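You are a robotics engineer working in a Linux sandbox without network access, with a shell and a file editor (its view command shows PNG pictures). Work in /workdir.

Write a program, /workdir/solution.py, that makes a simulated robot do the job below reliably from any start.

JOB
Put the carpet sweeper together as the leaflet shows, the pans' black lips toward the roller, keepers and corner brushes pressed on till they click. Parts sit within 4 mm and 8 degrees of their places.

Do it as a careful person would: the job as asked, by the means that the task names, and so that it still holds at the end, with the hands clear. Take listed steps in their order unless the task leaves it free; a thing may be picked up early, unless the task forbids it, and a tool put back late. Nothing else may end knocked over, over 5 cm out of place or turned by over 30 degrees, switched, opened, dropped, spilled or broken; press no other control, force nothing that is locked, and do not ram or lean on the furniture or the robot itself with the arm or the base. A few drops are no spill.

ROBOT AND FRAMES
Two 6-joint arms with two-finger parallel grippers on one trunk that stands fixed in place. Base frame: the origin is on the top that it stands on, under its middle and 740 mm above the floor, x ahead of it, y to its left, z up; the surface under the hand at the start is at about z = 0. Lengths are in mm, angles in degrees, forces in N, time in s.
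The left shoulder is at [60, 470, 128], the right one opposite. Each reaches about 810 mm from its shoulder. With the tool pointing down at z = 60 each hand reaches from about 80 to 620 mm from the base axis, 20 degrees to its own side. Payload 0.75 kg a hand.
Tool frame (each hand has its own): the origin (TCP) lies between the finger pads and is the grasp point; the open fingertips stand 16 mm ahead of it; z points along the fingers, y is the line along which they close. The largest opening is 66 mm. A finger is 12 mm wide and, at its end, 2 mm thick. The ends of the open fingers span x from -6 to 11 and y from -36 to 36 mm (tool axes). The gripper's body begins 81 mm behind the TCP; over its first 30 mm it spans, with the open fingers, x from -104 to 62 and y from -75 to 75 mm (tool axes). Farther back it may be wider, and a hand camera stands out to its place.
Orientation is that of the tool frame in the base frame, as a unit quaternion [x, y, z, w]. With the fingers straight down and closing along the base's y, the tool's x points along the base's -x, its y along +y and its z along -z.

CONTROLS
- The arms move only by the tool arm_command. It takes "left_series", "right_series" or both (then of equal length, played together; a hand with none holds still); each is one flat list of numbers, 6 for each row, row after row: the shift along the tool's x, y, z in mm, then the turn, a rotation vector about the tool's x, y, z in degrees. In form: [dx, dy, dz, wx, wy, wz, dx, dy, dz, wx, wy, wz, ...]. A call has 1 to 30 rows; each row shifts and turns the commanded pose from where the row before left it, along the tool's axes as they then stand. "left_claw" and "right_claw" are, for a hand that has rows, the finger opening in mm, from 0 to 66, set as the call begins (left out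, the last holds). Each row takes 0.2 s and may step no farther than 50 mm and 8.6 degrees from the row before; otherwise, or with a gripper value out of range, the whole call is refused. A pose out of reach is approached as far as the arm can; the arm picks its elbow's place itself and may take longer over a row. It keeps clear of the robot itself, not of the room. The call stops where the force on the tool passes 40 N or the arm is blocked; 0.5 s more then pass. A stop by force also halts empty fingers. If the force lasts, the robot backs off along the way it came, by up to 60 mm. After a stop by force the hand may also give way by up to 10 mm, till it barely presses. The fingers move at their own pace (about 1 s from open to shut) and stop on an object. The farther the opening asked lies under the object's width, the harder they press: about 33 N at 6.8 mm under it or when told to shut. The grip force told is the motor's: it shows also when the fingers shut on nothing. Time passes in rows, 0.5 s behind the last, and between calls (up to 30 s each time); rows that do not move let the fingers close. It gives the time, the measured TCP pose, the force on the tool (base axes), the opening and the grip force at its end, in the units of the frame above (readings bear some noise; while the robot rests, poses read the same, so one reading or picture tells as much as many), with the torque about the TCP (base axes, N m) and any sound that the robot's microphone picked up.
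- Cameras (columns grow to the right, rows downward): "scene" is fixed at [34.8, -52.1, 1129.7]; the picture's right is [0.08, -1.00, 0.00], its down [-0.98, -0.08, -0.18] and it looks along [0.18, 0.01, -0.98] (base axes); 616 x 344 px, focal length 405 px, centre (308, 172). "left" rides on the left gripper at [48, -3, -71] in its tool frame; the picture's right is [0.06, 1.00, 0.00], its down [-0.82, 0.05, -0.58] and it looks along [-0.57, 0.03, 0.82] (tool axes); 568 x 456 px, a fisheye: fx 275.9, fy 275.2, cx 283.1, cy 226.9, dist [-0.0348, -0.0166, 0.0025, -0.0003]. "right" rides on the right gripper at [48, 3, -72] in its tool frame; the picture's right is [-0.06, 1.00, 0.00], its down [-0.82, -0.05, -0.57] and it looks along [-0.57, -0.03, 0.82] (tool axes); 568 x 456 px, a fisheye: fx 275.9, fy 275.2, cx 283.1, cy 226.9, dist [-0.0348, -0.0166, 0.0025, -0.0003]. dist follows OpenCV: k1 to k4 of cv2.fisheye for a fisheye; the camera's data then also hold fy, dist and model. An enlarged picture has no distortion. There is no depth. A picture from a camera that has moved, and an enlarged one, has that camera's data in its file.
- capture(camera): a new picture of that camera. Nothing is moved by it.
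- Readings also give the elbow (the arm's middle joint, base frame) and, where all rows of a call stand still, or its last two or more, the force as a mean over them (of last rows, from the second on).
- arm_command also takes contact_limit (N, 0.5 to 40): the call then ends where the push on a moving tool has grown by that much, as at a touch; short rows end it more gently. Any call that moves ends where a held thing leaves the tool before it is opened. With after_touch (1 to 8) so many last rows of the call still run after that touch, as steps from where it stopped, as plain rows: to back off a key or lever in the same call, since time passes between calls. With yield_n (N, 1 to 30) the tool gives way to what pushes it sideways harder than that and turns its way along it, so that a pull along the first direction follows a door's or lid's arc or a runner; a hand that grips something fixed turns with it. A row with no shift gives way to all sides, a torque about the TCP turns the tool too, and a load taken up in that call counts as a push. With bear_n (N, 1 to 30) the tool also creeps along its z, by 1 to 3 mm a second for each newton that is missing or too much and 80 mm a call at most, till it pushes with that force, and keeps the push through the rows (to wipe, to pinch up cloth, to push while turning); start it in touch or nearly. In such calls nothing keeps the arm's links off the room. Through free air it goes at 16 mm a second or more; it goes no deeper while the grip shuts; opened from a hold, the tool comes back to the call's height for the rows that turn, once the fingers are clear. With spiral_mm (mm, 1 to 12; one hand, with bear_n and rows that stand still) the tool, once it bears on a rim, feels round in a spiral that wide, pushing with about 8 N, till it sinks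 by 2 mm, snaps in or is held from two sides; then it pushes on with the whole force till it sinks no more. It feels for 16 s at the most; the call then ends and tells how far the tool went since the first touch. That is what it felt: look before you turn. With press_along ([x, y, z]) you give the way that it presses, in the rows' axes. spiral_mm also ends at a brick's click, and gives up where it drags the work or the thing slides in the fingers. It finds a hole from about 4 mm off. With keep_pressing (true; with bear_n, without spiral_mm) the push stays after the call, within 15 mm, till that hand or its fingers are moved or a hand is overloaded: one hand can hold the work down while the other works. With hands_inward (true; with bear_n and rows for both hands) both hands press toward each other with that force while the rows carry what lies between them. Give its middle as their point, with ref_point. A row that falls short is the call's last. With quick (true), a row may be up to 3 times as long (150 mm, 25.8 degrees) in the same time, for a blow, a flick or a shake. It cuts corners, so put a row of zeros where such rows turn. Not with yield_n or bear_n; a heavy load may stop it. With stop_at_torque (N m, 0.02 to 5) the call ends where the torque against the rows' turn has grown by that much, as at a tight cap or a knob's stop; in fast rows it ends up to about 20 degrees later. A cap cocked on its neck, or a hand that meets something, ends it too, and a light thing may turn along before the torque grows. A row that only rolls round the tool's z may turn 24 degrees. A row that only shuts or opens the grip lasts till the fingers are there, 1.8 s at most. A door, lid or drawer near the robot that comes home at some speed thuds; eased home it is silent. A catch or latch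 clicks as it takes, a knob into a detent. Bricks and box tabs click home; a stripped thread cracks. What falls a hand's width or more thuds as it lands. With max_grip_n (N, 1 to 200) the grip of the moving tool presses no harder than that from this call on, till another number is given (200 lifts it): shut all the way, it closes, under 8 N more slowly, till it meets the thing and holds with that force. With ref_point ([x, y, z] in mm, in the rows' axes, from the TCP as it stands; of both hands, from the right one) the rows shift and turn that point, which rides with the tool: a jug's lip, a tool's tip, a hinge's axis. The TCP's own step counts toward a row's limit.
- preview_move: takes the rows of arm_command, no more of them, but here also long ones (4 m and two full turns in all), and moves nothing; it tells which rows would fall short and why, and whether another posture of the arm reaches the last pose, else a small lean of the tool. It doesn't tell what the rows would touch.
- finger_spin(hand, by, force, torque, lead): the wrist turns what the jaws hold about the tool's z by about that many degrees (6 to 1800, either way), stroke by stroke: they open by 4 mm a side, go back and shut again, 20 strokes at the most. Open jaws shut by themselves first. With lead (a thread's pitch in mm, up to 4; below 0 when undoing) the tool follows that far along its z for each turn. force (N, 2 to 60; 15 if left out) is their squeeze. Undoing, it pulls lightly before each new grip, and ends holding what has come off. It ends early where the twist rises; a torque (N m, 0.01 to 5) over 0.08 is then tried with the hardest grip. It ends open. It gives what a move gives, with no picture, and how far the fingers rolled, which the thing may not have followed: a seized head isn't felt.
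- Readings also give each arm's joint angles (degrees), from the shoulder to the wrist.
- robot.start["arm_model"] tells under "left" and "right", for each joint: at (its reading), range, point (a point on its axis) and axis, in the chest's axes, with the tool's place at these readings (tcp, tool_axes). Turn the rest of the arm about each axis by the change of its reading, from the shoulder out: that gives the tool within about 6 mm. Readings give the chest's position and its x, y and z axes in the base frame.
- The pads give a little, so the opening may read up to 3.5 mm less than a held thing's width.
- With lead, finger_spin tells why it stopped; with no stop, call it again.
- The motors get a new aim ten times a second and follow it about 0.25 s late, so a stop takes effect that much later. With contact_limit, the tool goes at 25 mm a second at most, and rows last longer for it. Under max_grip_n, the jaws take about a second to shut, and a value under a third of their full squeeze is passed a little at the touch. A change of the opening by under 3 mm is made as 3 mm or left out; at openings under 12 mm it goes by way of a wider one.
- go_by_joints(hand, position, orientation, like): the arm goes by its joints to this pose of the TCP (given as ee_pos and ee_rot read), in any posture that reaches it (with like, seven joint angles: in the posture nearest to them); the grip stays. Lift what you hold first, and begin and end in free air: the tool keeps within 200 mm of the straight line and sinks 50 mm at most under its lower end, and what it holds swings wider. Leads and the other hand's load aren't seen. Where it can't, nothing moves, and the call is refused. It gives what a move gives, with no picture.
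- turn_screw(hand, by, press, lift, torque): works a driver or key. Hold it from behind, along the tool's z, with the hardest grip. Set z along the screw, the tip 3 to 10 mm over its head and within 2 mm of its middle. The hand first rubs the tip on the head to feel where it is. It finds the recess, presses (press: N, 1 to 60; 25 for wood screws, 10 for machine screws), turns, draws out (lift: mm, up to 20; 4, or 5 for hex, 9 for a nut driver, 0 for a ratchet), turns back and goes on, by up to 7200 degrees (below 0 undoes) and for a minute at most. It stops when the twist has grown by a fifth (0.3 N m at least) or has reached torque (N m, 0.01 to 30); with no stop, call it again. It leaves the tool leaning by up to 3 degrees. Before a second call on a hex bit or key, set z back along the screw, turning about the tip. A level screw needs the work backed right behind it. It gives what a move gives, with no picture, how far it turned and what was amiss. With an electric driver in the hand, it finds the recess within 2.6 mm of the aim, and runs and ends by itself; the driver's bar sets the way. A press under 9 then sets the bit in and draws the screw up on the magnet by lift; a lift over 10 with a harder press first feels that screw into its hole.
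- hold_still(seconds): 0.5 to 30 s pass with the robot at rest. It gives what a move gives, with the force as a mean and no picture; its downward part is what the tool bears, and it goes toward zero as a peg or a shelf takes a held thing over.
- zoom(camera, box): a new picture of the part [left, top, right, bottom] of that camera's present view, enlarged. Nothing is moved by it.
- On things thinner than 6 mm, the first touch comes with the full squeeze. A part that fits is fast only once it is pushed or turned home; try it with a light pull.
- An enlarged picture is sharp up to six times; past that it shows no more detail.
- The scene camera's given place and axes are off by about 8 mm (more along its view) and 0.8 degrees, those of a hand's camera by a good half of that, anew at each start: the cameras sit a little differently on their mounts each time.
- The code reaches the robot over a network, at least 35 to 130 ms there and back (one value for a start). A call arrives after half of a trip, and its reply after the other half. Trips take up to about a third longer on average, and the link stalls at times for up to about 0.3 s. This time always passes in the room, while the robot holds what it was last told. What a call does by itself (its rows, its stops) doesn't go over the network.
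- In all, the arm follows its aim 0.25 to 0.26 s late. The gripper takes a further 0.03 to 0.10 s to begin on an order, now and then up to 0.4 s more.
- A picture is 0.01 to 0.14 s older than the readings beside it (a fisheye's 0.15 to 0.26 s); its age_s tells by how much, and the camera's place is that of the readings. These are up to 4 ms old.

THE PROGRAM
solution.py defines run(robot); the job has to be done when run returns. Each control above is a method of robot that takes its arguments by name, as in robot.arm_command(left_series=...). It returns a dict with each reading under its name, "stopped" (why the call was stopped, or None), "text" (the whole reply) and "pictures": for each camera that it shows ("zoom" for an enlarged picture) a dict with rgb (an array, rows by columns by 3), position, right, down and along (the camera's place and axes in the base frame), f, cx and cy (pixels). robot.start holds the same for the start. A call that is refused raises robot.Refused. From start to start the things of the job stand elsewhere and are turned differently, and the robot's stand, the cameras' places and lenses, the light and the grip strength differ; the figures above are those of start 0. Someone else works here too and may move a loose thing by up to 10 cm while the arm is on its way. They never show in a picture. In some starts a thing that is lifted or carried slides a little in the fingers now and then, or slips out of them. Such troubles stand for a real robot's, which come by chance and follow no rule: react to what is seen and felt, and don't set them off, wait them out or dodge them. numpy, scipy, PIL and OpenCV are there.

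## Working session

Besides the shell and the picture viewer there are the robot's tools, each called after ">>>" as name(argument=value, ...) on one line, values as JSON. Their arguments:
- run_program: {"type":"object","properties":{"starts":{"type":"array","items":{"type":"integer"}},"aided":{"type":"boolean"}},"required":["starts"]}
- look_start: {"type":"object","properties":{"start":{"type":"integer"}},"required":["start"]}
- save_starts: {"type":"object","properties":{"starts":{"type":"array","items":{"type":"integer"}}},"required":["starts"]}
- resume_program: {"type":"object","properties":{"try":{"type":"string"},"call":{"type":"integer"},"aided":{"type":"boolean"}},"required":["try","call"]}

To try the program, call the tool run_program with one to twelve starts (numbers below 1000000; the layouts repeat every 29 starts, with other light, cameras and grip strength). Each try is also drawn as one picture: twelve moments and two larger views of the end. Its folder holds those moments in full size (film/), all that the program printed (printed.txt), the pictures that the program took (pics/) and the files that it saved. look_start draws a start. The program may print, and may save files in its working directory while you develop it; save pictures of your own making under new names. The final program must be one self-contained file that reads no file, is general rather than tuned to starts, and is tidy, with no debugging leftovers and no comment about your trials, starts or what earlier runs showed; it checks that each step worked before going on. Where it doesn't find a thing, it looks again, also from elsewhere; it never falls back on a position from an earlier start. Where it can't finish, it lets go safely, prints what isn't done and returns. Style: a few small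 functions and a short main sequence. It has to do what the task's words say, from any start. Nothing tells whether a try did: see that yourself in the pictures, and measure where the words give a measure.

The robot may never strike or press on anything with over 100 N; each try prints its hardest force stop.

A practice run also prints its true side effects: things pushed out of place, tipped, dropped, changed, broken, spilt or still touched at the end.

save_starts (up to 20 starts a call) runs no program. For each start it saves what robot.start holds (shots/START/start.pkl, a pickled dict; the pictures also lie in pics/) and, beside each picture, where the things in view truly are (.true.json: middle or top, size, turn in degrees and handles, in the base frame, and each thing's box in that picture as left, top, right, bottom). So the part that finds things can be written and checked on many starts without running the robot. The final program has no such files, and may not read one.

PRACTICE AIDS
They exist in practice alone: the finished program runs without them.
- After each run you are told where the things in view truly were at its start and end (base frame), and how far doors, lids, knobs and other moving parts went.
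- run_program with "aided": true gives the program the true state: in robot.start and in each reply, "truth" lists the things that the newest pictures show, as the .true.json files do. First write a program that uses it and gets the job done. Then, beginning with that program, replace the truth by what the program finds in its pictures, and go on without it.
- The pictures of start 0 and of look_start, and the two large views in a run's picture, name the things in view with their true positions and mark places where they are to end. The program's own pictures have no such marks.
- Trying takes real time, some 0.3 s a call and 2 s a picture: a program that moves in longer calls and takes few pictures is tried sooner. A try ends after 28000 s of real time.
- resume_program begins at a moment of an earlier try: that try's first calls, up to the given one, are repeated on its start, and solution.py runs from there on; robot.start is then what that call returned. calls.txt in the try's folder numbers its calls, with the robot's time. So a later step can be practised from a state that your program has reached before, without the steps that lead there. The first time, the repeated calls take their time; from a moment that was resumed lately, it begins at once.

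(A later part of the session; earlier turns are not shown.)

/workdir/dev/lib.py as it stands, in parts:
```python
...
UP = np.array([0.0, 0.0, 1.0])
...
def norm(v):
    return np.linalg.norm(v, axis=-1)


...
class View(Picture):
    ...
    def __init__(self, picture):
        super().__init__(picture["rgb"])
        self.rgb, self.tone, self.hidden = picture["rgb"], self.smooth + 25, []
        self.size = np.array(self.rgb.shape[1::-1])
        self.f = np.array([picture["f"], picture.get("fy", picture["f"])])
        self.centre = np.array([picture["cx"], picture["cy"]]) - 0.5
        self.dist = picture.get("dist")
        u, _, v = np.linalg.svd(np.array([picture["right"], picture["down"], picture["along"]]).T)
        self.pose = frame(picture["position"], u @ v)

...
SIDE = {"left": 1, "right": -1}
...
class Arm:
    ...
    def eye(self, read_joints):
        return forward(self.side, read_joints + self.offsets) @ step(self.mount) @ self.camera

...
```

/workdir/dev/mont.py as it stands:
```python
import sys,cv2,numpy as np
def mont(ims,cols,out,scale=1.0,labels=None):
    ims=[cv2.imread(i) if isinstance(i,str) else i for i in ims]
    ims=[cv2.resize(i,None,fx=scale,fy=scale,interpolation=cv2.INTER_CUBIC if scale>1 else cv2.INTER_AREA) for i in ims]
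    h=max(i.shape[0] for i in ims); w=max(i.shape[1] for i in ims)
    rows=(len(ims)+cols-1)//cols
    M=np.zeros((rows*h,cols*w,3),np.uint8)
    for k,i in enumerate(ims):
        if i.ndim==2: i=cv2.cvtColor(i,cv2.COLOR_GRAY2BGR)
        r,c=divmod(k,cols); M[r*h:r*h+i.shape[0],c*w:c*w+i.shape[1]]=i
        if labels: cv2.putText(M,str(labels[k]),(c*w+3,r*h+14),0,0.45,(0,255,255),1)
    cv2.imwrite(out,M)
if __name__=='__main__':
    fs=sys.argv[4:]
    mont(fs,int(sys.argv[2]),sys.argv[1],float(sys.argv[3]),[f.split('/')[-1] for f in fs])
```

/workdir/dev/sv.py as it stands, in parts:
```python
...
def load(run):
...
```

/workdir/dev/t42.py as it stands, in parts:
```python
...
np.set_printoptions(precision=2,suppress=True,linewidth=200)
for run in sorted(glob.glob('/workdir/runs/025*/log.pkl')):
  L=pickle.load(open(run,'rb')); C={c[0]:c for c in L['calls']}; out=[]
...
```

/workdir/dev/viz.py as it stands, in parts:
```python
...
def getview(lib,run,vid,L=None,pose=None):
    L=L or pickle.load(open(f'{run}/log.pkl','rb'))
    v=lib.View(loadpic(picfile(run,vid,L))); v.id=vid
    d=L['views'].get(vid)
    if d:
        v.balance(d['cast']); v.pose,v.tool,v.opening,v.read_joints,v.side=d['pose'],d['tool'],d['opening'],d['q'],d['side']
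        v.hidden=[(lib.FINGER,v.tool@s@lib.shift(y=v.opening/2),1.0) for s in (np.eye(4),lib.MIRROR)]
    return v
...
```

```bash
cd /workdir/dev; export OMP_NUM_THREADS=1; cat > t43.py <<'E'
import pickle,sys,glob,json,numpy as np
from lib import *
from viz import picfile
np.set_printoptions(precision=2,suppress=True,linewidth=200)
for run in sys.argv[1:]:
  run='/workdir/runs/'+run.replace('_','_start'); L=pickle.load(open(run+'/log.pkl','rb')); C={c[0]:c for c in L['calls']}
  fs=sorted((f for f in glob.glob(run+'/pics/*.json') if 'true' not in f and not f.split('/')[-1].startswith('000')),key=lambda f:int(f.split('/')[-1].split('_')[0])); ns=[c[0] for c in L['calls'] if c[1]=='capture']
  for h in SIDE:
    A,y,N=[],[],[]
    for n,f in zip(ns,fs[len(fs)-len(ns):]):
        r=C[n-1][3]
        if f.endswith(h+'.json') and h+'_ee_pos' in r and n<700:
            j=json.load(open(f)); R=Rotation.from_quat(r[h+'_ee_rot']).as_matrix(); p=np.array(r[h+'_ee_pos'])
            A.append(np.c_[R,np.eye(3),np.cross(UP,p)/1000]); y.append(j['position']-p); N.append((n,p))
    A,y=np.array(A),np.array(y); w=np.ones(len(A),bool)
    for _ in range(5):
        x=np.linalg.lstsq(A[w].reshape(-1,7),y[w].ravel(),rcond=None)[0]; e=y-A@x; w=norm(e)<max(3*np.median(norm(e)),.3)
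    print(run[-8:],h,x,np.percentile(norm(e),[25,50,75,90]),len(e))
    if len(sys.argv)<3:
        for (n,p),d in list(zip(N,e))[:26]: print('   ',n,p,d)
E
python t43.py 025_13; python t43.py 025_9 025_20 025_17; python - <<'E'
import pickle
L=pickle.load(open('/workdir/runs/025_start13/log.pkl','rb')); print([c for c in L['calls'] if c[1]=='capture'][5])
E
cat /workdir/runs/025_start13/pics/$(ls /workdir/runs/025_start13/pics | grep left.json | sed -n 5p) | tr -d ' \n'
```

```text
_start13 left [ 47.46  -2.85 -71.52  -1.3   -0.18  -0.05  -0.09] [0.2  0.28 0.37 0.41] 38
    7 [313.8   9.  225.1] [-0.1   0.12  0.04]
    9 [361.6 -56.6 149.8] [-0.16  0.13 -0.11]
    11 [288.7  -1.2 159. ] [ 0.42 -0.04  0.02]
    13 [290.8  10.9 136.6] [-0.08 -0.04 -0.1 ]
    15 [298.    5.  166.8] [0.01 0.07 0.07]
    17 [311.  -74.8 142.7] [ 0.07 -0.06 -0.37]
    19 [257.3 -44.6 199. ] [ 0.03  0.1  -0.15]
    40 [460.3 443.3 245.4] [0.17 0.07 0.08]
    43 [462.8 303.3 246.7] [0.19 0.22 0.28]
    45 [453.4 189.5 228.1] [-0.12 -0.25 -0.17]
    47 [305.6 154.1 245.6] [-0.08  0.1   0.26]
    49 [ 98.9 115.  244.9] [-0.09 -0.13 -0.01]
    51 [114.1 231.6 235. ] [ 0.28 -0.28  0.03]
    53 [311.4 311.7 244. ] [-0.19  0.19  0.06]
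    55 [312.3 459.1 231.4] [ 0.1  -0.16 -0.2 ]
    76 [464.2 159.6 136.7] [-0.11  0.39  0.22]
    78 [465.4 175.2  85.5] [-0.07 -0.12  0.25]
    80 [464.6 173.8  37.6] [-0.02  0.09  0.01]
    86 [162.7 -18.6  59. ] [-0.09 -0.08  0.19]
    92 [167.8 -10.2 109.3] [0.14 0.17 0.09]
    118 [352.4 133.6 136.2] [-0.04  0.01 -0.01]
    120 [348.4 152.1  88.8] [ 0.05  0.22 -0.11]
    122 [348.6 183.4  50.3] [ 0.02 -0.25 -0.03]
    128 [ 389.4 -106.7  128.8] [ 0.11  0.05 -0.41]
    130 [ 393.4 -102.5   88.2] [-0.24 -0.02  0.16]
    140 [ 395.  -101.8   69.7] [ 0.17 -0.35  0.24]
_start13 right [ 47.5    2.81 -71.71  -0.07  -1.16  -0.94   0.01] [0.18 0.26 0.32 0.42] 108
    22 [ 347.7 -116.4  227.3] [0.03 0.   0.35]
    24 [ 342.8 -179.8  150.9] [0.24 0.04 0.36]
    26 [ 340.5 -108.5  159. ] [-0.12 -0.18  0.21]
    28 [ 356.2 -117.8  140.3] [0.17 0.3  0.05]
    30 [ 375.4 -131.8  165.4] [-0.05  0.04 -0.05]
    32 [ 303.5 -143.1  145.3] [-0.16  0.08  0.01]
    34 [ 266.6 -109.4  199. ] [-0.55 -0.05 -0.08]
    58 [ 452.1 -448.4  241.1] [-0.15  0.32 -0.19]
    61 [ 455.3 -311.6  247.4] [ 0.04 -0.08 -0.2 ]
    63 [ 450.7 -201.6  232.2] [-0.13  0.02 -0.14]
    65 [ 300.3 -162.8  247.9] [-0.27 -0.    0.03]
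    67 [ 100.  -123.3  245.8] [-0.02  0.31 -0.06]
    69 [ 110.  -236.7  236.3] [ 0.1  -0.02 -0.24]
    71 [ 303.4 -316.   244.7] [-0.09 -0.07  0.11]
    73 [ 301.4 -457.8  229.5] [-0.01 -0.19  0.08]
    95 [134.2 -73.9 133.1] [-0.08  0.19 -0.23]
    97 [143.9 -60.7  83.8] [-0.04  0.05 -0.13]
    99 [145.7 -58.7  31.1] [ 0.06  0.07 -0.04]
    105 [362.3 -93.1 106.6] [-0.24  0.15 -0.  ]
    107 [361.2 -96.3  61. ] [0.1  0.23 0.29]
    111 [362.9 -94.6  48. ] [-0.11  0.09 -0.23]
    115 [360.9 -85.2 125.6] [-0.05  0.31 -0.  ]
    176 [ 473.9 -418.8  168.8] [ 0.31 -0.29  0.18]
    178 [ 476.9 -425.9  113.3] [ 0.12 -0.09 -0.22]
    180 [ 480.6 -419.7   63.8] [-0.03  0.03 -0.03]
    188 [ 433.9 -123.   125.1] [ 0.19 -0.05  0.35]
5_start9 left [ 47.5   -2.82 -71.62   1.18   0.54  -0.07   0.12] [0.16 0.24 0.37 0.43] 95
5_start9 right [ 47.55   2.85 -71.59  -0.32   1.14  -0.8   -0.13] [0.2  0.26 0.33 0.43] 79
_start20 left [ 47.51  -2.86 -71.68  -0.59   0.79  -0.16  -0.05] [0.16 0.24 0.32 0.37] 91
_start20 right [ 47.49   2.86 -71.45  -0.79  -0.36  -0.5    0.09] [0.17 0.23 0.35 0.4 ] 108
_start17 left [ 47.48  -2.84 -71.56  -0.34   1.18  -0.06  -0.1 ] [0.18 0.25 0.31 0.43] 52
_start17 right [ 47.51   2.84 -71.5   -1.02  -0.08  -0.68  -0.02] [0.16 0.26 0.34 0.42] 141
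(15, 'capture', {'camera': 'left'}, {'stopped': None, 'text': 'taken', 'taken': ''})
{"position":[245.5,26.6,208.5],"right":[0.3537,0.9354,0.0086],"down":[0.7705,-0.2966,0.5641],"along":[0.5302,-0.1929,-0.8256],"f":275.9,"cx":283.1,"cy":226.9,"fy":275.2,"dist":[-0.0348,-0.0166,0.0025,-0.0003],"model":"fisheye","age_s":0.209}
```

```bash
cd /workdir/dev && ls && cat build.sh ed.py && wc -l p*.py && cat p1_geom.py p2*.py
```

```text
__pycache__
aid.py
base0.py
build.sh
col.py
e1.py
ed.py
exp.py
fits.py
hooks.py
kin0.py
lay.py
lib.py
m_f.py
m_h.py
m_h2.py
m_h3.py
m_p.py
m_q.py
meas.py
mont.py
old
p1_geom.py
p2_shapes.py
p3_vision.py
p4_kin.py
p5_arm.py
p6_cal.py
p7_find.py
p8_plan.py
p9_job.py
rect0.py
refit.py
sl.py
st.py
sv.py
t1.py
t10.py
t11.py
t12.py
t13.py
t14.py
t15.py
t16.py
t17.py
t18.py
t19.py
t2.py
t20.py
t21.py
t22.py
t23.py
t24.py
t25.py
t26.py
t27.py
t28.py
t29.py
t3.py
t30.py
t31.py
t32.py
t33.py
t34.py
t35.py
t36.py
t37.py
t38.py
t39.py
t4.py
t40.py
t41.py
t42.py
t43.py
t5.py
t6.py
t7.py
t8.py
t9.py
tr.py
viz.py
#!/bin/bash
cd /workdir/dev; cat p[0-9]_*.py > lib.py
def sub(f,a,b,n=1):
    f='/workdir/dev/'+f; s=open(f).read(); assert a in s,(f,a); open(f,'w').write(s.replace(a,b) if n==0 else s.replace(a,b,n))
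def between(f,a,b,new):
    f='/workdir/dev/'+f; s=open(f).read(); i=s.index(a); j=s.index(b,i) if b else len(s); open(f,'w').write(s[:i]+new+s[j:])
  154 p1_geom.py
  138 p2_shapes.py
  251 p3_vision.py
   73 p4_kin.py
  169 p5_arm.py
   80 p6_cal.py
  119 p7_find.py
   92 p8_plan.py
  407 p9_job.py
 1483 total
import collections
import contextlib
import copy
import dataclasses
import functools
import itertools

import cv2
import numpy as np
from scipy import ndimage
from scipy.optimize import least_squares
from scipy.spatial import ConvexHull
from scipy.spatial.transform import Rotation

RNG = np.random.default_rng(0)
UP = np.array([0.0, 0.0, 1.0])


# ---------------------------------------------------------------- poses (4 x 4; mm, degrees)

def frame(p=(0, 0, 0), R=None):
    T = np.eye(4)
    T[:3, 3] = p
    if R is not None:
        T[:3, :3] = R
    return T


def turn(x=0.0, y=0.0, z=0.0):
    return frame(R=Rotation.from_rotvec([x, y, z], degrees=True).as_matrix())


def shift(x=0.0, y=0.0, z=0.0):
    return frame((x, y, z))


def step(v):
    """The pose change made of a shift and a rotation vector."""
    return shift(*v[:3]) @ turn(*v[3:])


def unstep(T):
    return np.r_[T[:3, 3], Rotation.from_matrix(T[:3, :3]).as_rotvec(degrees=True)]


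def inv(T):
    return frame(-T[:3, :3].T @ T[:3, 3], T[:3, :3].T)


def apply(T, points):
    return np.asarray(points, float) @ T[:3, :3].T + T[:3, 3]


def norm(v):
    return np.linalg.norm(v, axis=-1)


def unit(v):
    return v / np.maximum(norm(v), 1e-9)[..., None]


def heading(v):
    return np.degrees(np.arctan2(v[1], v[0]))


def wrap(angle, period=360.0):
    return (angle + period / 2) % period - period / 2


# ---------------------------------------------------------------- shapes made of convex solids

def box(xs, ys, zs):
    return np.array(list(itertools.product(xs, ys, zs)), float)


def rod(axis, profile, sides=24):
    """A solid of revolution; the profile lists (place along the axis, radius)."""
    angles = np.arange(sides) * 2 * np.pi / sides
    points = [(r * np.cos(a), r * np.sin(a), h) for h, r in profile for a in angles]
    return np.roll(points, axis + 1, axis=1)


def mirrored(*solids):
    """Each solid in all four quadrants (once where it is symmetric itself)."""
    found = {}
    for points, sx, sy in itertools.product(solids, (1, -1), (1, -1)):
        twin = points * [sx, sy, 1]
        found[frozenset(map(tuple, twin.round(3)))] = twin
    return list(found.values())


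class Shape:
    """Solids by colour, with points along their edges to be matched in pictures.

    An edge point has its place p, its direction t and the normals a and b of the faces that meet there."""

    def __init__(self, spacing=3.0, marks=(), **solids):
        planes, edges, self.solids = [], [], []
        self.paints = np.array([colour for colour, group in solids.items() for _ in group])
        for colour, group in solids.items():
            for points in group:
                hull = ConvexHull(points)
                planes.append(np.unique(hull.equations.round(5), axis=0))
                edges += [(*e, colour, False) for e in self.edges_of(hull, spacing)]
                self.solids.append(points)
        edges += [(p, np.cross(UP, dark), UP, unit(UP + 0.6 * dark), colour, True) for p, dark in marks]
        self.planes = np.vstack(planes)
        self.first = np.cumsum([0] + [len(p) for p in planes[:-1]])
        self.edges = p, _, a, b, _, marked = list(map(np.array, zip(*edges)))
        inward_a, inward_b = unit(a * (a * b).sum(1)[:, None] - b), unit(b * (a * b).sum(1)[:, None] - a)
        self.keep(marked | ~self.contains(p + 0.1 * a + 0.3 * inward_a) & ~self.contains(p + 0.1 * b + 0.3 * inward_b))

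    def keep(self, which):
        self.edges = self.p, self.t, self.a, self.b, self.colour, self.marked = [v[which] for v in self.edges]
        self.sharp = (self.a * self.b).sum(1) < 0.9

    @staticmethod
    def edges_of(hull, spacing):
        for i, j in zip(np.repeat(np.arange(len(hull.simplices)), 3), hull.neighbors.ravel()):
            a, b = hull.equations[i, :3], hull.equations[j, :3]
            if i < j and a @ b < 0.9999:
                p, q = hull.points[np.intersect1d(hull.simplices[i], hull.simplices[j])]
                n = max(1, int(norm(q - p) / spacing))
                for f in (np.arange(n) + 0.5) / n:
                    yield p + f * (q - p), unit(q - p), a, b

    def distance(self, points):
        """Roughly how far points lie outside the shape (below 0 inside)."""
        height = points @ self.planes[:, :3].T + self.planes[:, 3]
        return np.maximum.reduceat(height, self.first, axis=1).min(1)

    def contains(self, points):
        return self.distance(points) < 0

    def crossings(self, points, eye, margin=0.0):
        """For each point and solid: at what share of the way to the eye the line leaves it (0 if it misses it)."""
        h0 = (points + 0.6 * unit(eye - points)) @ self.planes[:, :3].T + self.planes[:, 3] - margin
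        h1 = self.planes[:, :3] @ eye + self.planes[:, 3] - margin
        slope = h1 - h0
        slope[np.abs(slope) < 1e-9] = 1e-9
        cross = -h0 / slope
        enter = np.maximum.reduceat(np.where(slope < 0, cross, 0), self.first, axis=1)
        leave = np.minimum.reduceat(np.where(slope > 0, cross, 1), self.first, axis=1).clip(0, 1)
        return leave * (enter < leave)

    def hides(self, points, eye, margin=0.0, colours=None):
        """Whether the shape (or what it has of each point's colour) stands between the eye and the points."""
        crossed = self.crossings(points, eye, margin) > 0
        return (crossed if colours is None else crossed & (colours[:, None] == self.paints)).any(1)

    def shows(self, colour, points, eye, covered=0.0):
        """Whether the eye sees this colour of the shape before the points, given what share of the way is covered."""
        crossings = self.crossings(points, eye)
        return (crossings.max(1) > covered) & (self.paints[crossings.argmax(1)] == colour)


# ---------------------------------------------------------------- the things (z up; origin: see each)

def tooth(x0, x1, ys, z0, bevel0=1.4, bevel1=1.4):
    """A piece of the housing's wall between two slots with bevelled mouths."""
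    return np.vstack([box((x0, x1), ys, (z0, 41.4)), box((x0 + bevel0, x1 - bevel1), ys, (44,))])


def make_housing():
    """Origin on the table under its middle; x along the rails, y along the roller."""
    rail, wall = (84, 96), (126, 130)
    return Shape(4.0, red=mirrored(
        box((-110, 110), (-130, 130), (0, 4)), box((105.5, 110), (-126, 126), (4, 43.6)),
        box((-110, 110), wall, (4, 33)), tooth(-48.4, 48.4, wall, 33), tooth(55.6, 110, wall, 33, bevel1=0),
        box((-105.5, 105.5), rail, (4, 25.6)), box((-27, 27), rail, (25.6, 34.8)), box((33, 105.5), rail, (25.6, 33)),
        tooth(3.6, 27, rail, 34.8), tooth(33, 48.4, rail, 33), tooth(55.6, 76.8, rail, 33),
        tooth(83.4, 105.5, rail, 33, bevel1=0),
        box((76.8, 83.4), (84, 86.6), (33, 42.2)), box((76.8, 83.4), (93.5, 96), (33, 42.2)),
        box((82.5, 105.5), (96, 126), (4, 37.1)), rod(2, [(37.1, 3.5), (45.9, 3.5), (47.3, 2.3)], 8) + [92.5, 111, 0]),
        rubber=mirrored(box((110, 114), (-120, 120), (8, 20))))


HOUSING = make_housing()

# The robot's mast and the feet of its arms.
FIXTURES = [rod(2, [(0, radius), (height, radius)]) + [x, y, 0] for x, y, radius, height in (
    (0, 0, 54, 60), (0, 0, 30, 900), *((60, y, *size) for y in (470, -470) for size in ((112, 90), (102, 135), (55, 190))))]

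# In the tool's axes, with the gripper shut: the end of one finger, all of it, and the body with its camera.
FINGER_END = np.vstack([box((-1.7, 8.6), (0.1, 0.2), (16,)), box((-13.9, 16), (3.2, 15), (-20,))])
FINGER = Shape(6.0, dark=[np.vstack([FINGER_END, box((-26, 33), (4, 29), (-55,))])])
BODY = Shape(30.0, dark=[box((-22, 27), (-80, 80), (-107, -76)), box((38, 66), (-14, 14), (-100, -71)),
                         box((-120, -60), (-30, 30), (-150, -100))])
FINGERTIPS = np.array([3.5, 0, 16])
MIRROR = np.diag([1.0, -1.0, 1.0, 1.0])
OPEN = 66.0


@functools.cache
def hand_points(opening):
    finger = np.vstack([FINGER.p, FINGER_END]) + [0, opening / 2, 0]
    return np.vstack([finger, finger * [1, -1, 1], BODY.p, *BODY.solids])


Grip = collections.namedtuple("Grip", "tool width cost roll", defaults=(0, 0))


def at_tips(change):
    """A change of the tool's pose about its fingertips."""
    return shift(*FINGERTIPS) @ change @ shift(*-FINGERTIPS)


def grips(base, width, leans, sink=0.0, slides=(0,), rolls=(0,), cost=0.0):
    """Ways to hold a part with the fingertips at the origin of a pose, closing along its y and coming down its z.

    The hand may face either way, slide towards its camera, lean about the line of its jaws (then it stays higher
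    by up to `sink`) and be rolled, so that the part has to turn as the fingers close."""
    return [Grip(base @ turn(z=yaw) @ turn(y=180) @ shift(slide, 0, -sink * abs(np.sin(np.radians(lean))))
                 @ turn(y=lean) @ turn(x=roll) @ shift(*-FINGERTIPS), width, cost, roll)
            for yaw in (0, 180) for slide in slides for lean in leans for roll in rolls]


@dataclasses.dataclass(eq=False)
class Kind:
    """A kind of part. Its origin is its middle, its long side lies along y, and z is up when it is fitted."""
    name: str
    shape: Shape
    colour: str  # the colour of the patch that it makes from above
    level: float  # the height of that patch
    long: bool
    seats: list  # where it belongs, in the housing's axes
    depth: float  # how far above its seat it first meets the housing
    grips: list
    rests: list  # how it may stand or lie
    round_about: int = None  # the axis about which it is round
    reversible: bool = True  # whether a half turn about z leaves it the same
    stands: bool = True  # whether it stays upright on a table
    stud: tuple = None  # where to press on it to make it click

    def __post_init__(self):
        self.turns = np.array([turn(z=a) for a in (0, 180)[:1 + self.reversible]])
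        self.coloured = list(itertools.compress(self.shape.solids, self.shape.paints == self.colour))
        self.free = np.ones(3)
        if self.round_about:
            self.free[self.round_about] = 0.02
            spins = [turn(*a * np.eye(3)[self.round_about]) for a in range(0, 360, 15)]
            self.turns = np.array([a @ b for a in self.turns for b in spins])
        self.rests = [shift(z=-apply(r, np.vstack(self.shape.solids))[:, 2].min()) @ r for r in self.rests]

    def spread(self, pose, moves, turns):
        """How far a pose may be off, put from the axes in which the pose is given into the part's own."""
        share = pose[:3, :3] ** 2
        return np.r_[moves @ share, turns @ share * self.free]


ACROSS, LEANS = turn(z=90), range(-50, 51, 10)
UPRIGHT, ON_SIDES, CORNERS = [np.eye(4)], [turn(y=90)], list(itertools.product((1, -1), (-1, 1)))
# The rings of tufts on a corner brush: points on their rims, each with the way to the dark gap beside it.
TUFTS = [(11.5 * UP + (2.68 * ring + 0.72 * way) * out, way * out) for ring, way in (
    (1, 1), (2, -1), (2, 1), (3, -1), (3, 1), (4, -1)) for out in rod(2, [(0, 1)], 7 * ring)]

ROLLER = Kind(
    "roller", Shape(steel=[rod(1, [(-82, 9.5), (82, 9.5)]), rod(1, [(-95, 3), (95, 3)], 12)],
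                    bristles=[rod(1, [(-77.5, 20.7), (77.5, 20.7)])]),
    "bristles", 32, True, [shift(z=37.8)], 9.2, grips(shift(z=-9) @ ACROSS, 42, LEANS, 5, slides=(28,)), UPRIGHT, round_about=1)
COMB = Kind(
    "comb", Shape(yellow=[box((-2.5, 2.5), (-95, 95), (-7.7, 9.2)), box((-2.5, 2.5), (-15, 15), (9.2, 24.5)),
                          box((-1.75, 1.75), (-80, 80), (-24.5, -7.7))]),
    "yellow", 35, True, [shift(x, 0, 35.2) for x in (30, -30)], 16.5,
    grips(shift(z=12.5) @ ACROSS, 5, LEANS, 5) + grips(shift(z=15), 30, (-45, 45), 5, cost=4), UPRIGHT + ON_SIDES, stands=False)
PAN = Kind(
    "pan", Shape(white=[box((-31, 31), (-82.5, 82.5), (8.5, 11.5)), box((-3.8, 3.8), (-24.5, 24.5), (11.5, 26)),
                        box((28, 31), (-82.5, 82.5), (-26, 8.5)), box((-31, 28), (79, 82.5), (-25, 8.5)),
                        box((-31, 28), (-82.5, -79), (-25, 8.5))],
                 dark=[box((-29.7, -20), (-80, 80), (11.5, 11.9))]),
    "white", 40, True, [turn(z=a) @ shift(73, 0, 30) for a in (0, 180)], 40, grips(shift(z=15) @ ACROSS, 7.6, LEANS, 5),
    UPRIGHT, reversible=False)
BRUSH = Kind(
    "corner brush", Shape(1.5, TUFTS, olive=[rod(2, [(-11.5, 11), (2.5, 11)]), rod(2, [(2.5, 10), (11.5, 11.2)])]),
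    "olive", 18, False, [shift(92.5 * x, 111 * y, 49.2) for x, y in CORNERS], 11, grips(shift(z=-0.5), 22, (*LEANS, -90, 90), 5),
    UPRIGHT + [turn(x=90)], round_about=2, reversible=False,
    stud=(0, 0, 11.5))
WHEEL = Kind(
    "wheel", Shape(2.0, dark=[rod(1, [(-7, 23.5), (-5.5, 25), (5.5, 25), (7, 23.5)])],
                   white=[rod(1, [(-7.5, 17), (7.5, 17)]), rod(1, [(-13.5, 5), (-11.5, 7), (11.5, 7), (13.5, 5)], 12)],
                   steel=[rod(1, [(-21, 3), (21, 3)], 12)]),
    "dark", 36, False, [shift(52 * x, 111 * y, 36) for x, y in CORNERS], 15,
    grips(shift(z=13), 14, (0,)) + grips(shift(z=-4) @ ACROSS, 50, LEANS, 5, cost=3),
    UPRIGHT + [turn(x=56)], round_about=1)
KEEPER = Kind(
    "keeper", Shape(blue=[box((-6, 6), (-88, 88), (-2.1, 2.8)), box((-5.75, 5.75), (-16, 16), (2.8, 11.5))]
                    + mirrored(rod(2, [(-11.5, 2.9), (-2.1, 2.9)], 12) + [0, 80, 0])),
    "blue", 14, True, [shift(0, y, 47.3) @ turn(z=90) for y in (90, -90)], 9.4,
    grips(shift(z=4) @ ACROSS, 11.5, LEANS, 5) + grips(shift(z=4.5), 32, (-90, -45, 45, 90), 5, cost=2)
    + grips(shift(-3, 0, 0.3) @ turn(y=90) @ ACROSS, 5, (0,), slides=(30,), rolls=(-18, 0, 18), cost=3),
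    UPRIGHT + ON_SIDES, stud=(0, 0, 11.5))
KINDS = [ROLLER, COMB, PAN, BRUSH, WHEEL, KEEPER]  # in the leaflet's order
```

```bash
cd /workdir/dev && cat p3*.py p4*.py
```

```text
# ---------------------------------------------------------------- pictures

WOOD = np.array([0.14, -0.23])  # log red / green and log blue / green of the table top


def ramp(x, low, high):
    return np.clip((x - low) / (high - low), 0, 1)


class Picture:
    """Maps of how much each pixel has of a colour; the table's wood tells the colour cast."""

    def __init__(self, rgb):
        self.smooth = cv2.GaussianBlur(rgb.astype(np.float32), (0, 0), 0.8)
        log = np.log(self.smooth + 4)
        a, b, self.light = log[..., 0] - log[..., 1], log[..., 2] - log[..., 1], log[..., 1]
        wood = (self.light > 4.6) & (self.smooth.max(2) < 250) & (a > 0) & (a < 0.3) & (b < -0.12) & (b > -0.45)
        self.a, self.b, self.cast, self.maps, self.wood_share = a, b, np.zeros(2), {}, wood.mean()
        if wood.any():
            self.balance(np.array([np.median(a[wood]), np.median(b[wood])]) - WOOD)

    def balance(self, cast):
        self.a += self.cast[0] - cast[0]
        self.b += self.cast[1] - cast[1]
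        self.cast = cast

    def colour(self, name):
        if name not in self.maps:
            self.maps[name] = self.colour_map(name).astype(np.float32)
        return self.maps[name]

    def colour_map(self, name):
        a, b, light = self.a, self.b, self.light
        if name == "red":
            return ramp(a + 0.6 * b, 0.08, 0.3)
        if name == "yellow":
            return ramp(-b - 0.8 * a, 0.2, 0.4) * ramp(light, 4.0, 4.5) * ramp(a, -0.15, -0.05)
        if name == "blue":
            return ramp(b - a, 0.3, 0.6)
        if name == "olive":
            return ramp(-b - 1.5 * a, 0.08, 0.19) * ramp(-b, 0, 0.1)
        if name == "white":
            return ramp(light, 4.6, 5.5) * ramp(np.hypot(a, b), 0.2, 0.1)
        if name == "wood":
            return ramp(np.hypot(a - WOOD[0], b - WOOD[1]), 0.16, 0.08) * ramp(light, 4.2, 4.6)
        if name == "bristles":
            return cv2.morphologyEx(self.colour("dark"), cv2.MORPH_CLOSE, np.ones((7, 7)))
        return ramp(light, 5.0, 3.9) * ramp(a, 0.5, 0.25)


class View(Picture):
    """A picture with its camera; `hidden` lists what is known to stand in the way."""

    def __init__(self, picture):
        super().__init__(picture["rgb"])
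        self.rgb, self.tone, self.hidden = picture["rgb"], self.smooth + 25, []
        self.size = np.array(self.rgb.shape[1::-1])
        self.f = np.array([picture["f"], picture.get("fy", picture["f"])])
        self.centre = np.array([picture["cx"], picture["cy"]]) - 0.5
        self.dist = picture.get("dist")
        u, _, v = np.linalg.svd(np.array([picture["right"], picture["down"], picture["along"]]).T)
        self.pose = frame(picture["position"], u @ v)

    def moved(self, change):
        view = copy.copy(self)
        view.pose, view.hidden = change @ self.pose, [(shape, change @ at, margin) for shape, at, margin in self.hidden]
        return view

    def project(self, points):
        """Pixels of points given in the camera's own axes."""
        if self.dist is None:
            return points[:, :2] / np.maximum(points[:, 2:], 1) * self.f + self.centre
        r = np.maximum(norm(points[:, :2]), 1e-9)
        angle = np.arctan2(r, points[:, 2])
        bent = np.minimum(angle, 1.4)
        radius = angle * np.polyval([*self.dist[::-1], 1], bent ** 2)
        return points[:, :2] * (radius / r)[:, None] * self.f + self.centre

    def pixels(self, points):
        return self.project(apply(inv(self.pose), points))

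    def rays(self, pixels):
        """Directions in the base frame in which pixels look."""
        xy = (np.asarray(pixels, float) - self.centre) / self.f
        if self.dist is None:
            return unit(np.c_[xy, np.ones(len(xy))]) @ self.pose[:3, :3].T
        angle = radius = norm(xy)
        for _ in range(6):
            angle = radius / np.polyval([*self.dist[::-1], 1], np.minimum(angle, 1.4) ** 2)
        return np.c_[unit(xy) * np.sin(angle)[:, None], np.cos(angle)] @ self.pose[:3, :3].T

    def on_level(self, pixels, z):
        rays, eye = self.rays(pixels), self.pose[:3, 3]
        return eye + rays * ((z - eye[2]) / np.minimum(rays[:, 2], -1e-3))[:, None]

    def shows(self, pixels, border=4):
        inside = ((pixels > border) & (pixels < self.size - 1 - border)).all(1)
        return inside if self.dist is None else inside & (norm(pixels - self.centre) < 280 - border)


def sample(image, pixels):
    pixels = pixels.astype(np.float32)
    return cv2.remap(image, pixels[..., 0], pixels[..., 1], cv2.INTER_LINEAR, borderMode=cv2.BORDER_REPLICATE)


# ---------------------------------------------------------------- fitting a shape to pictures

class Edges:
    """Those edge points of a shape at a pose that a view shows, and how they move with the pose."""

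    def __init__(self, shape, pose, view, others):
        self.view = view
        eye = apply(inv(pose), view.pose[:3, 3])
        sight = unit(eye - shape.p)
        face_a, face_b = (sight * shape.a).sum(1), (sight * shape.b).sum(1)
        keep = np.where(shape.sharp, np.maximum(face_a, face_b) > 0.08, face_a * face_b < 0)
        keep &= view.shows(view.pixels(apply(pose, shape.p))) & ~(shape.marked & (norm(eye) > 235))
        i = np.flatnonzero(keep)
        i = i[::len(i) // 900 + 1]
        i = i[~shape.hides(shape.p[i], eye)]
        for other, at, margin in others + view.hidden:
            i = i[~other.hides(apply(inv(at) @ pose, shape.p[i]), apply(inv(at), view.pose[:3, 3]), margin)]
        self.points, self.colour = shape.p[i], shape.colour[i]
        self.crease = np.minimum(face_a[i], face_b[i]) > 0.08
        up = pose[2, :3]
        a_leads = np.where(self.crease, (shape.a[i] - shape.b[i]) @ up > 0, face_a[i] > face_b[i])[:, None]
        main, second = np.where(a_leads, shape.a[i], shape.b[i]), np.where(a_leads, shape.b[i], shape.a[i])
        self.lit = self.crease & ((main - second) @ up > 0.45) | shape.marked[i]
        outward = unit(np.cross(shape.t[i], sight[i]))
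        along_main = main * (main * second).sum(1)[:, None] - second
        outward *= -np.sign((outward * along_main).sum(1))[:, None]
        self.outline = ~shape.hides(self.points + 1.5 * outward - 400 * sight[i], eye, colours=self.colour)
        self.fuzz = np.where(self.colour == "bristles", 4, 1)
        self.trust = min(1, 100 / max(len(i), 1)) / self.fuzz ** 2
        self.move(pose)
        along = unit(view.pixels(apply(pose, self.points + 0.1 * shape.t[i])) - self.px)
        self.normal = along[:, ::-1] * [1, -1]
        out = view.pixels(apply(pose, self.points + 0.1 * outward)) - self.px
        self.normal *= np.sign((self.normal * out).sum(1))[:, None]

    def move(self, pose):
        to_camera = inv(self.view.pose) @ pose
        self.px = self.view.project(apply(to_camera, self.points))
        moved = [self.view.project(apply(to_camera @ nudge, self.points)) for nudge in NUDGES]
        self.flow = (np.stack(moved, -1) - self.px[..., None]) / 0.01

    def across(self):
        return np.einsum("nk,nkj->nj", self.normal, self.flow)

    def outline_score(self, changes, blur):
        """For each change of pose, how well the shape's colours end along its outline."""
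        total = np.zeros(len(changes))
        chosen = np.flatnonzero(self.outline)
        chosen = chosen[::len(chosen) // 150 + 1]
        for name in set(self.colour[chosen]) - {"rubber", "steel"}:
            i = chosen[self.colour[chosen] == name]
            key = name, blur
            if key not in self.view.maps:
                self.view.maps[key] = cv2.GaussianBlur(self.view.colour(name), (0, 0), blur)
            px = self.px[i] + np.einsum("nkj,mj->mnk", self.flow[i], changes, optimize=True)
            gap = self.normal[i] * blur
            total += (sample(self.view.maps[key], px - gap) - sample(self.view.maps[key], px + gap)).sum(1)
        return total / max(len(chosen), 1)

    def find_steps(self, reach):
        """Along each normal: where the picture changes as that edge would make it, and how clearly."""
        self.offsets = np.arange(-reach - 2, reach + 2.1, 0.5)
        line = self.px[:, None] + self.normal[:, None] * self.offsets[:, None]
        side = self.normal[:, None, ::-1] * [1.5, -1.5]
        tone = sum(sample(self.view.tone, line + k * side) for k in (-1, 0, 1)) / 3
        change = np.gradient(tone, axis=1) * 2
        rise, steep = norm(change), norm(change / tone)
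        member = np.ones_like(steep)
        for name in set(self.colour) - {"rubber", "steel"}:
            member[self.colour == name] = sample(self.view.colour(name), line[self.colour == name])
        inner, outer = np.roll(member, 3, 1), np.roll(member, -3, 1)
        weight = steep / (steep + 0.06) * ramp(steep, 0.015, 0.035) * (0.3 + 0.7 * ramp(inner, 0, 0.6))
        weight *= np.where(self.outline[:, None] & (inner < outer - 0.05), 0.2, 1)
        weight *= np.where(self.lit[:, None] & (change.sum(2) > 0), 0.3, 1)
        before, after = np.roll(rise, 1, 1), np.roll(rise, -1, 1)
        self.weight = weight * (rise >= before) * (rise > after) * (np.abs(self.offsets) <= reach)
        self.place = self.offsets + 0.25 * (before - after) / np.minimum(before - 2 * rise + after, -1e-6)

    def step_score(self, changes, blur):
        near = np.exp(-0.5 * ((self.offsets[:, None] - self.offsets) / blur) ** 2).astype(np.float32)
        i = np.arange(len(self.px))[::len(self.px) // 300 + 1]
        table = (self.weight[i, None, :] * near).max(2) / self.fuzz[i, None] ** 2
        index = np.rint((changes @ self.across()[i].T - self.offsets[0]) * 2).astype(int)
        return table[np.arange(len(i)), index.clip(0, len(self.offsets) - 1)].mean(1)

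    def nearest_steps(self, change, width):
        miss = (self.place - (self.across() @ change)[:, None]) / self.fuzz[:, None]
        weight = self.weight * np.exp(-0.5 * (miss / width) ** 2)
        rows, best = np.arange(len(miss)), weight.argmax(1)
        return self.place[rows, best], weight[rows, best]


BIAS = 0.5
NUDGES = [step(0.01 * v) for v in np.eye(6)]


def search(score, edge_sets, mean, spread, prior, blurs):
    """Narrows a cloud of pose changes down on the best score; the picture is blurred to match the cloud."""
    across = np.vstack([e.across() for e in edge_sets])
    cov = np.diag(spread ** 2)
    for _ in range(8):
        cloud = RNG.multivariate_normal(mean, cov, 500, method="eigh")
        width = np.sqrt(np.median(np.einsum("ni,ij,nj->n", across, cov, across)))
        blur = min(blurs, key=lambda b: abs(np.log(2.5 * b / max(width, 0.1))))
        value = sum(score(e, cloud, blur) for e in edge_sets) - 0.004 * (((cloud - prior[0]) / prior[1]) ** 2).sum(1)
        best = cloud[np.argsort(-value)[:40]]
        mean, cov = best.mean(0), 0.85 * np.cov(best.T) + 0.15 * cov
    return mean


def fit(shape, guess, spread, views, others=(), rough=True):
    """The pose near the guess at which the shape matches the views, and the share of its edges that are found.

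    The spread tells how far the guess may be off, along and about the shape's axes."""
    spread, others, pose = np.asarray(spread, float), list(others), guess

    def look():
        return [e for e in (Edges(shape, pose, view, others) for view in views) if len(e.px) >= 8]

    for scale in (1.0, 0.4) if rough else ():
        sets = [e for e in look() if e.outline.sum() >= 8]
        if sets:
            prior = unstep(inv(pose) @ guess), spread
            pose = pose @ step(search(Edges.outline_score, sets, np.zeros(6), scale * spread, prior, (1.5, 3, 6, 12)))
    for reach in (7, 3):
        sets = look()
        if not sets:
            return guess, 0.0
        for e in sets:
            e.find_steps(reach)
        back, change = unstep(inv(pose) @ guess), np.zeros(6)
        across = np.vstack([e.across() for e in sets])
        if reach > 3:
            cloud = np.minimum(spread, 2.5 / np.sqrt((across ** 2).mean(0) + 1e-9))
            change = search(Edges.step_score, sets, change, cloud, (back, spread), (0.7, 1.2, 2))
        # Glare and blur make a thing look fatter or thinner; that is solved for as well, lest it pass for distance.
        across = np.c_[across, np.concatenate([e.outline * e.fuzz for e in sets])]
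        trust, firmness = np.concatenate([e.trust for e in sets]), np.r_[spread, BIAS] ** -2
        for width in (1.5, 1.2, 1.0, 0.8, 0.8):
            place, weight = map(np.concatenate, zip(*[e.nearest_steps(change, width) for e in sets]))
            weighted = across.T * weight * trust
            change = np.linalg.solve(weighted @ across + np.diag(firmness), weighted @ place + np.r_[back, 0] * firmness)[:6]
        pose = pose @ step(change)
    return pose, float((weight > 0.15).sum() / max(len(weight), 20))


# ---------------------------------------------------------------- the arms' geometry

SIDE = {"left": 1, "right": -1}
UPPER, FORE, HAND = np.array([59.5, 0, 300.0]), 300.0, 199.7
LIMITS = np.array([[-170, -100, 22, -170, 12, -170], [170, 68, 174, 170, 122, 170]])
STIFFNESS = np.array([4.8, 4.8, 4.0, 1.2, 1.2, 1.2])  # N m per degree that a joint is held back


def shoulder(side):
    return np.array([60.0, 470.0 * SIDE[side], 128.0])


def links(side, q):
    """The frames behind each of the six joints; the last one is the tool's."""
    T, frames = frame(shoulder(side)), []
    for move in (turn(z=q[0]), turn(y=q[1]), frame(UPPER) @ turn(y=q[2]), shift(z=FORE) @ turn(z=q[3]),
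                 turn(y=q[4]), turn(z=q[5]) @ shift(z=HAND)):
        T = T @ move
        frames.append(T)
    return frames


def forward(side, q):
    return links(side, q)[-1]


def wrist_from_shoulder(side, tools):
    return tools[..., :3, 3] - HAND * tools[..., :3, 2] - shoulder(side)


def joints_for(side, tools):
    """The joint angles (elbow up) for tool poses; the arm is stretched if a pose lies too far out."""
    x, y, z = np.moveaxis(wrist_from_shoulder(side, tools), -1, 0)
    out, upper, crank = np.hypot(x, y), norm(UPPER), np.arctan2(UPPER[0], UPPER[2])
    bend = np.arccos(np.clip((out ** 2 + z ** 2 - upper ** 2 - FORE ** 2) / (2 * upper * FORE), -1, 1))
    slope = np.arctan2(out, z) - np.arctan2(FORE * np.sin(bend), upper + FORE * np.cos(bend)) + bend
    swing = np.arctan2(y, x)
    along = np.stack([np.cos(swing) * np.sin(slope), np.sin(swing) * np.sin(slope), np.cos(slope)], -1)
    across = np.stack([-np.sin(swing), np.cos(swing), 0 * swing], -1)
    R = np.stack([np.cross(across, along), across, along], -2) @ tools[..., :3, :3]
    return np.degrees(np.stack([swing, slope - bend - crank, bend + crank, np.arctan2(R[..., 1, 2], R[..., 0, 2]),
                                np.arccos(R[..., 2, 2].clip(-1, 1)), np.arctan2(R[..., 2, 1], -R[..., 2, 0])], -1))


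def strain(side, tools):
    """How ill an arm is suited to work at tool poses: 0 is easy, 100 and more is out of the question."""
    q = joints_for(side, tools)
    reach = norm(wrist_from_shoulder(side, tools) + 40 * UP)
    elbow = UPPER[0] * np.cos(np.radians(q[..., 1])) + UPPER[2] * np.sin(np.radians(q[..., 1]))
    overhang = np.maximum(elbow * np.sin(np.radians(q[..., 0])) * SIDE[side], -elbow / 2) * (elbow < 0)
    room = np.minimum(q - LIMITS[0], LIMITS[1] - q).min(-1)
    return (3 * ramp(reach, 520, 590) ** 2 + ramp(room, 20, 5) + ramp(overhang, 0, 50)
            + 100 * ((reach > 590) | (room < 5) | (overhang > 50)))


def within_reach(side, tool, reach=580):
    """The pose, drawn back towards the shoulder as far as the arm needs it."""
    while norm(wrist := wrist_from_shoulder(side, tool)) > reach:
        tool = shift(*-3 * unit(wrist[:2])) @ tool
    return tool


def downward(p, yaw=0.0, pitch=0.0, roll=0.0):
    """A tool pose with the fingers down; at yaw 0 the camera is on the robot's side of them."""
    return frame(p) @ turn(z=yaw) @ turn(y=180) @ turn(y=pitch) @ turn(x=roll)


def facing(side, target, depth, lean=0.0, sway=0.0, spin=0.0):
    """A tool pose from which the hand's camera sees a point."""
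    pose = frame(target) @ turn(z=heading(target - shoulder(side))) @ turn(y=180 - lean) @ turn(x=sway) @ turn(z=spin)
    return within_reach(side, pose @ shift(-15, 0, -depth), 560)
```

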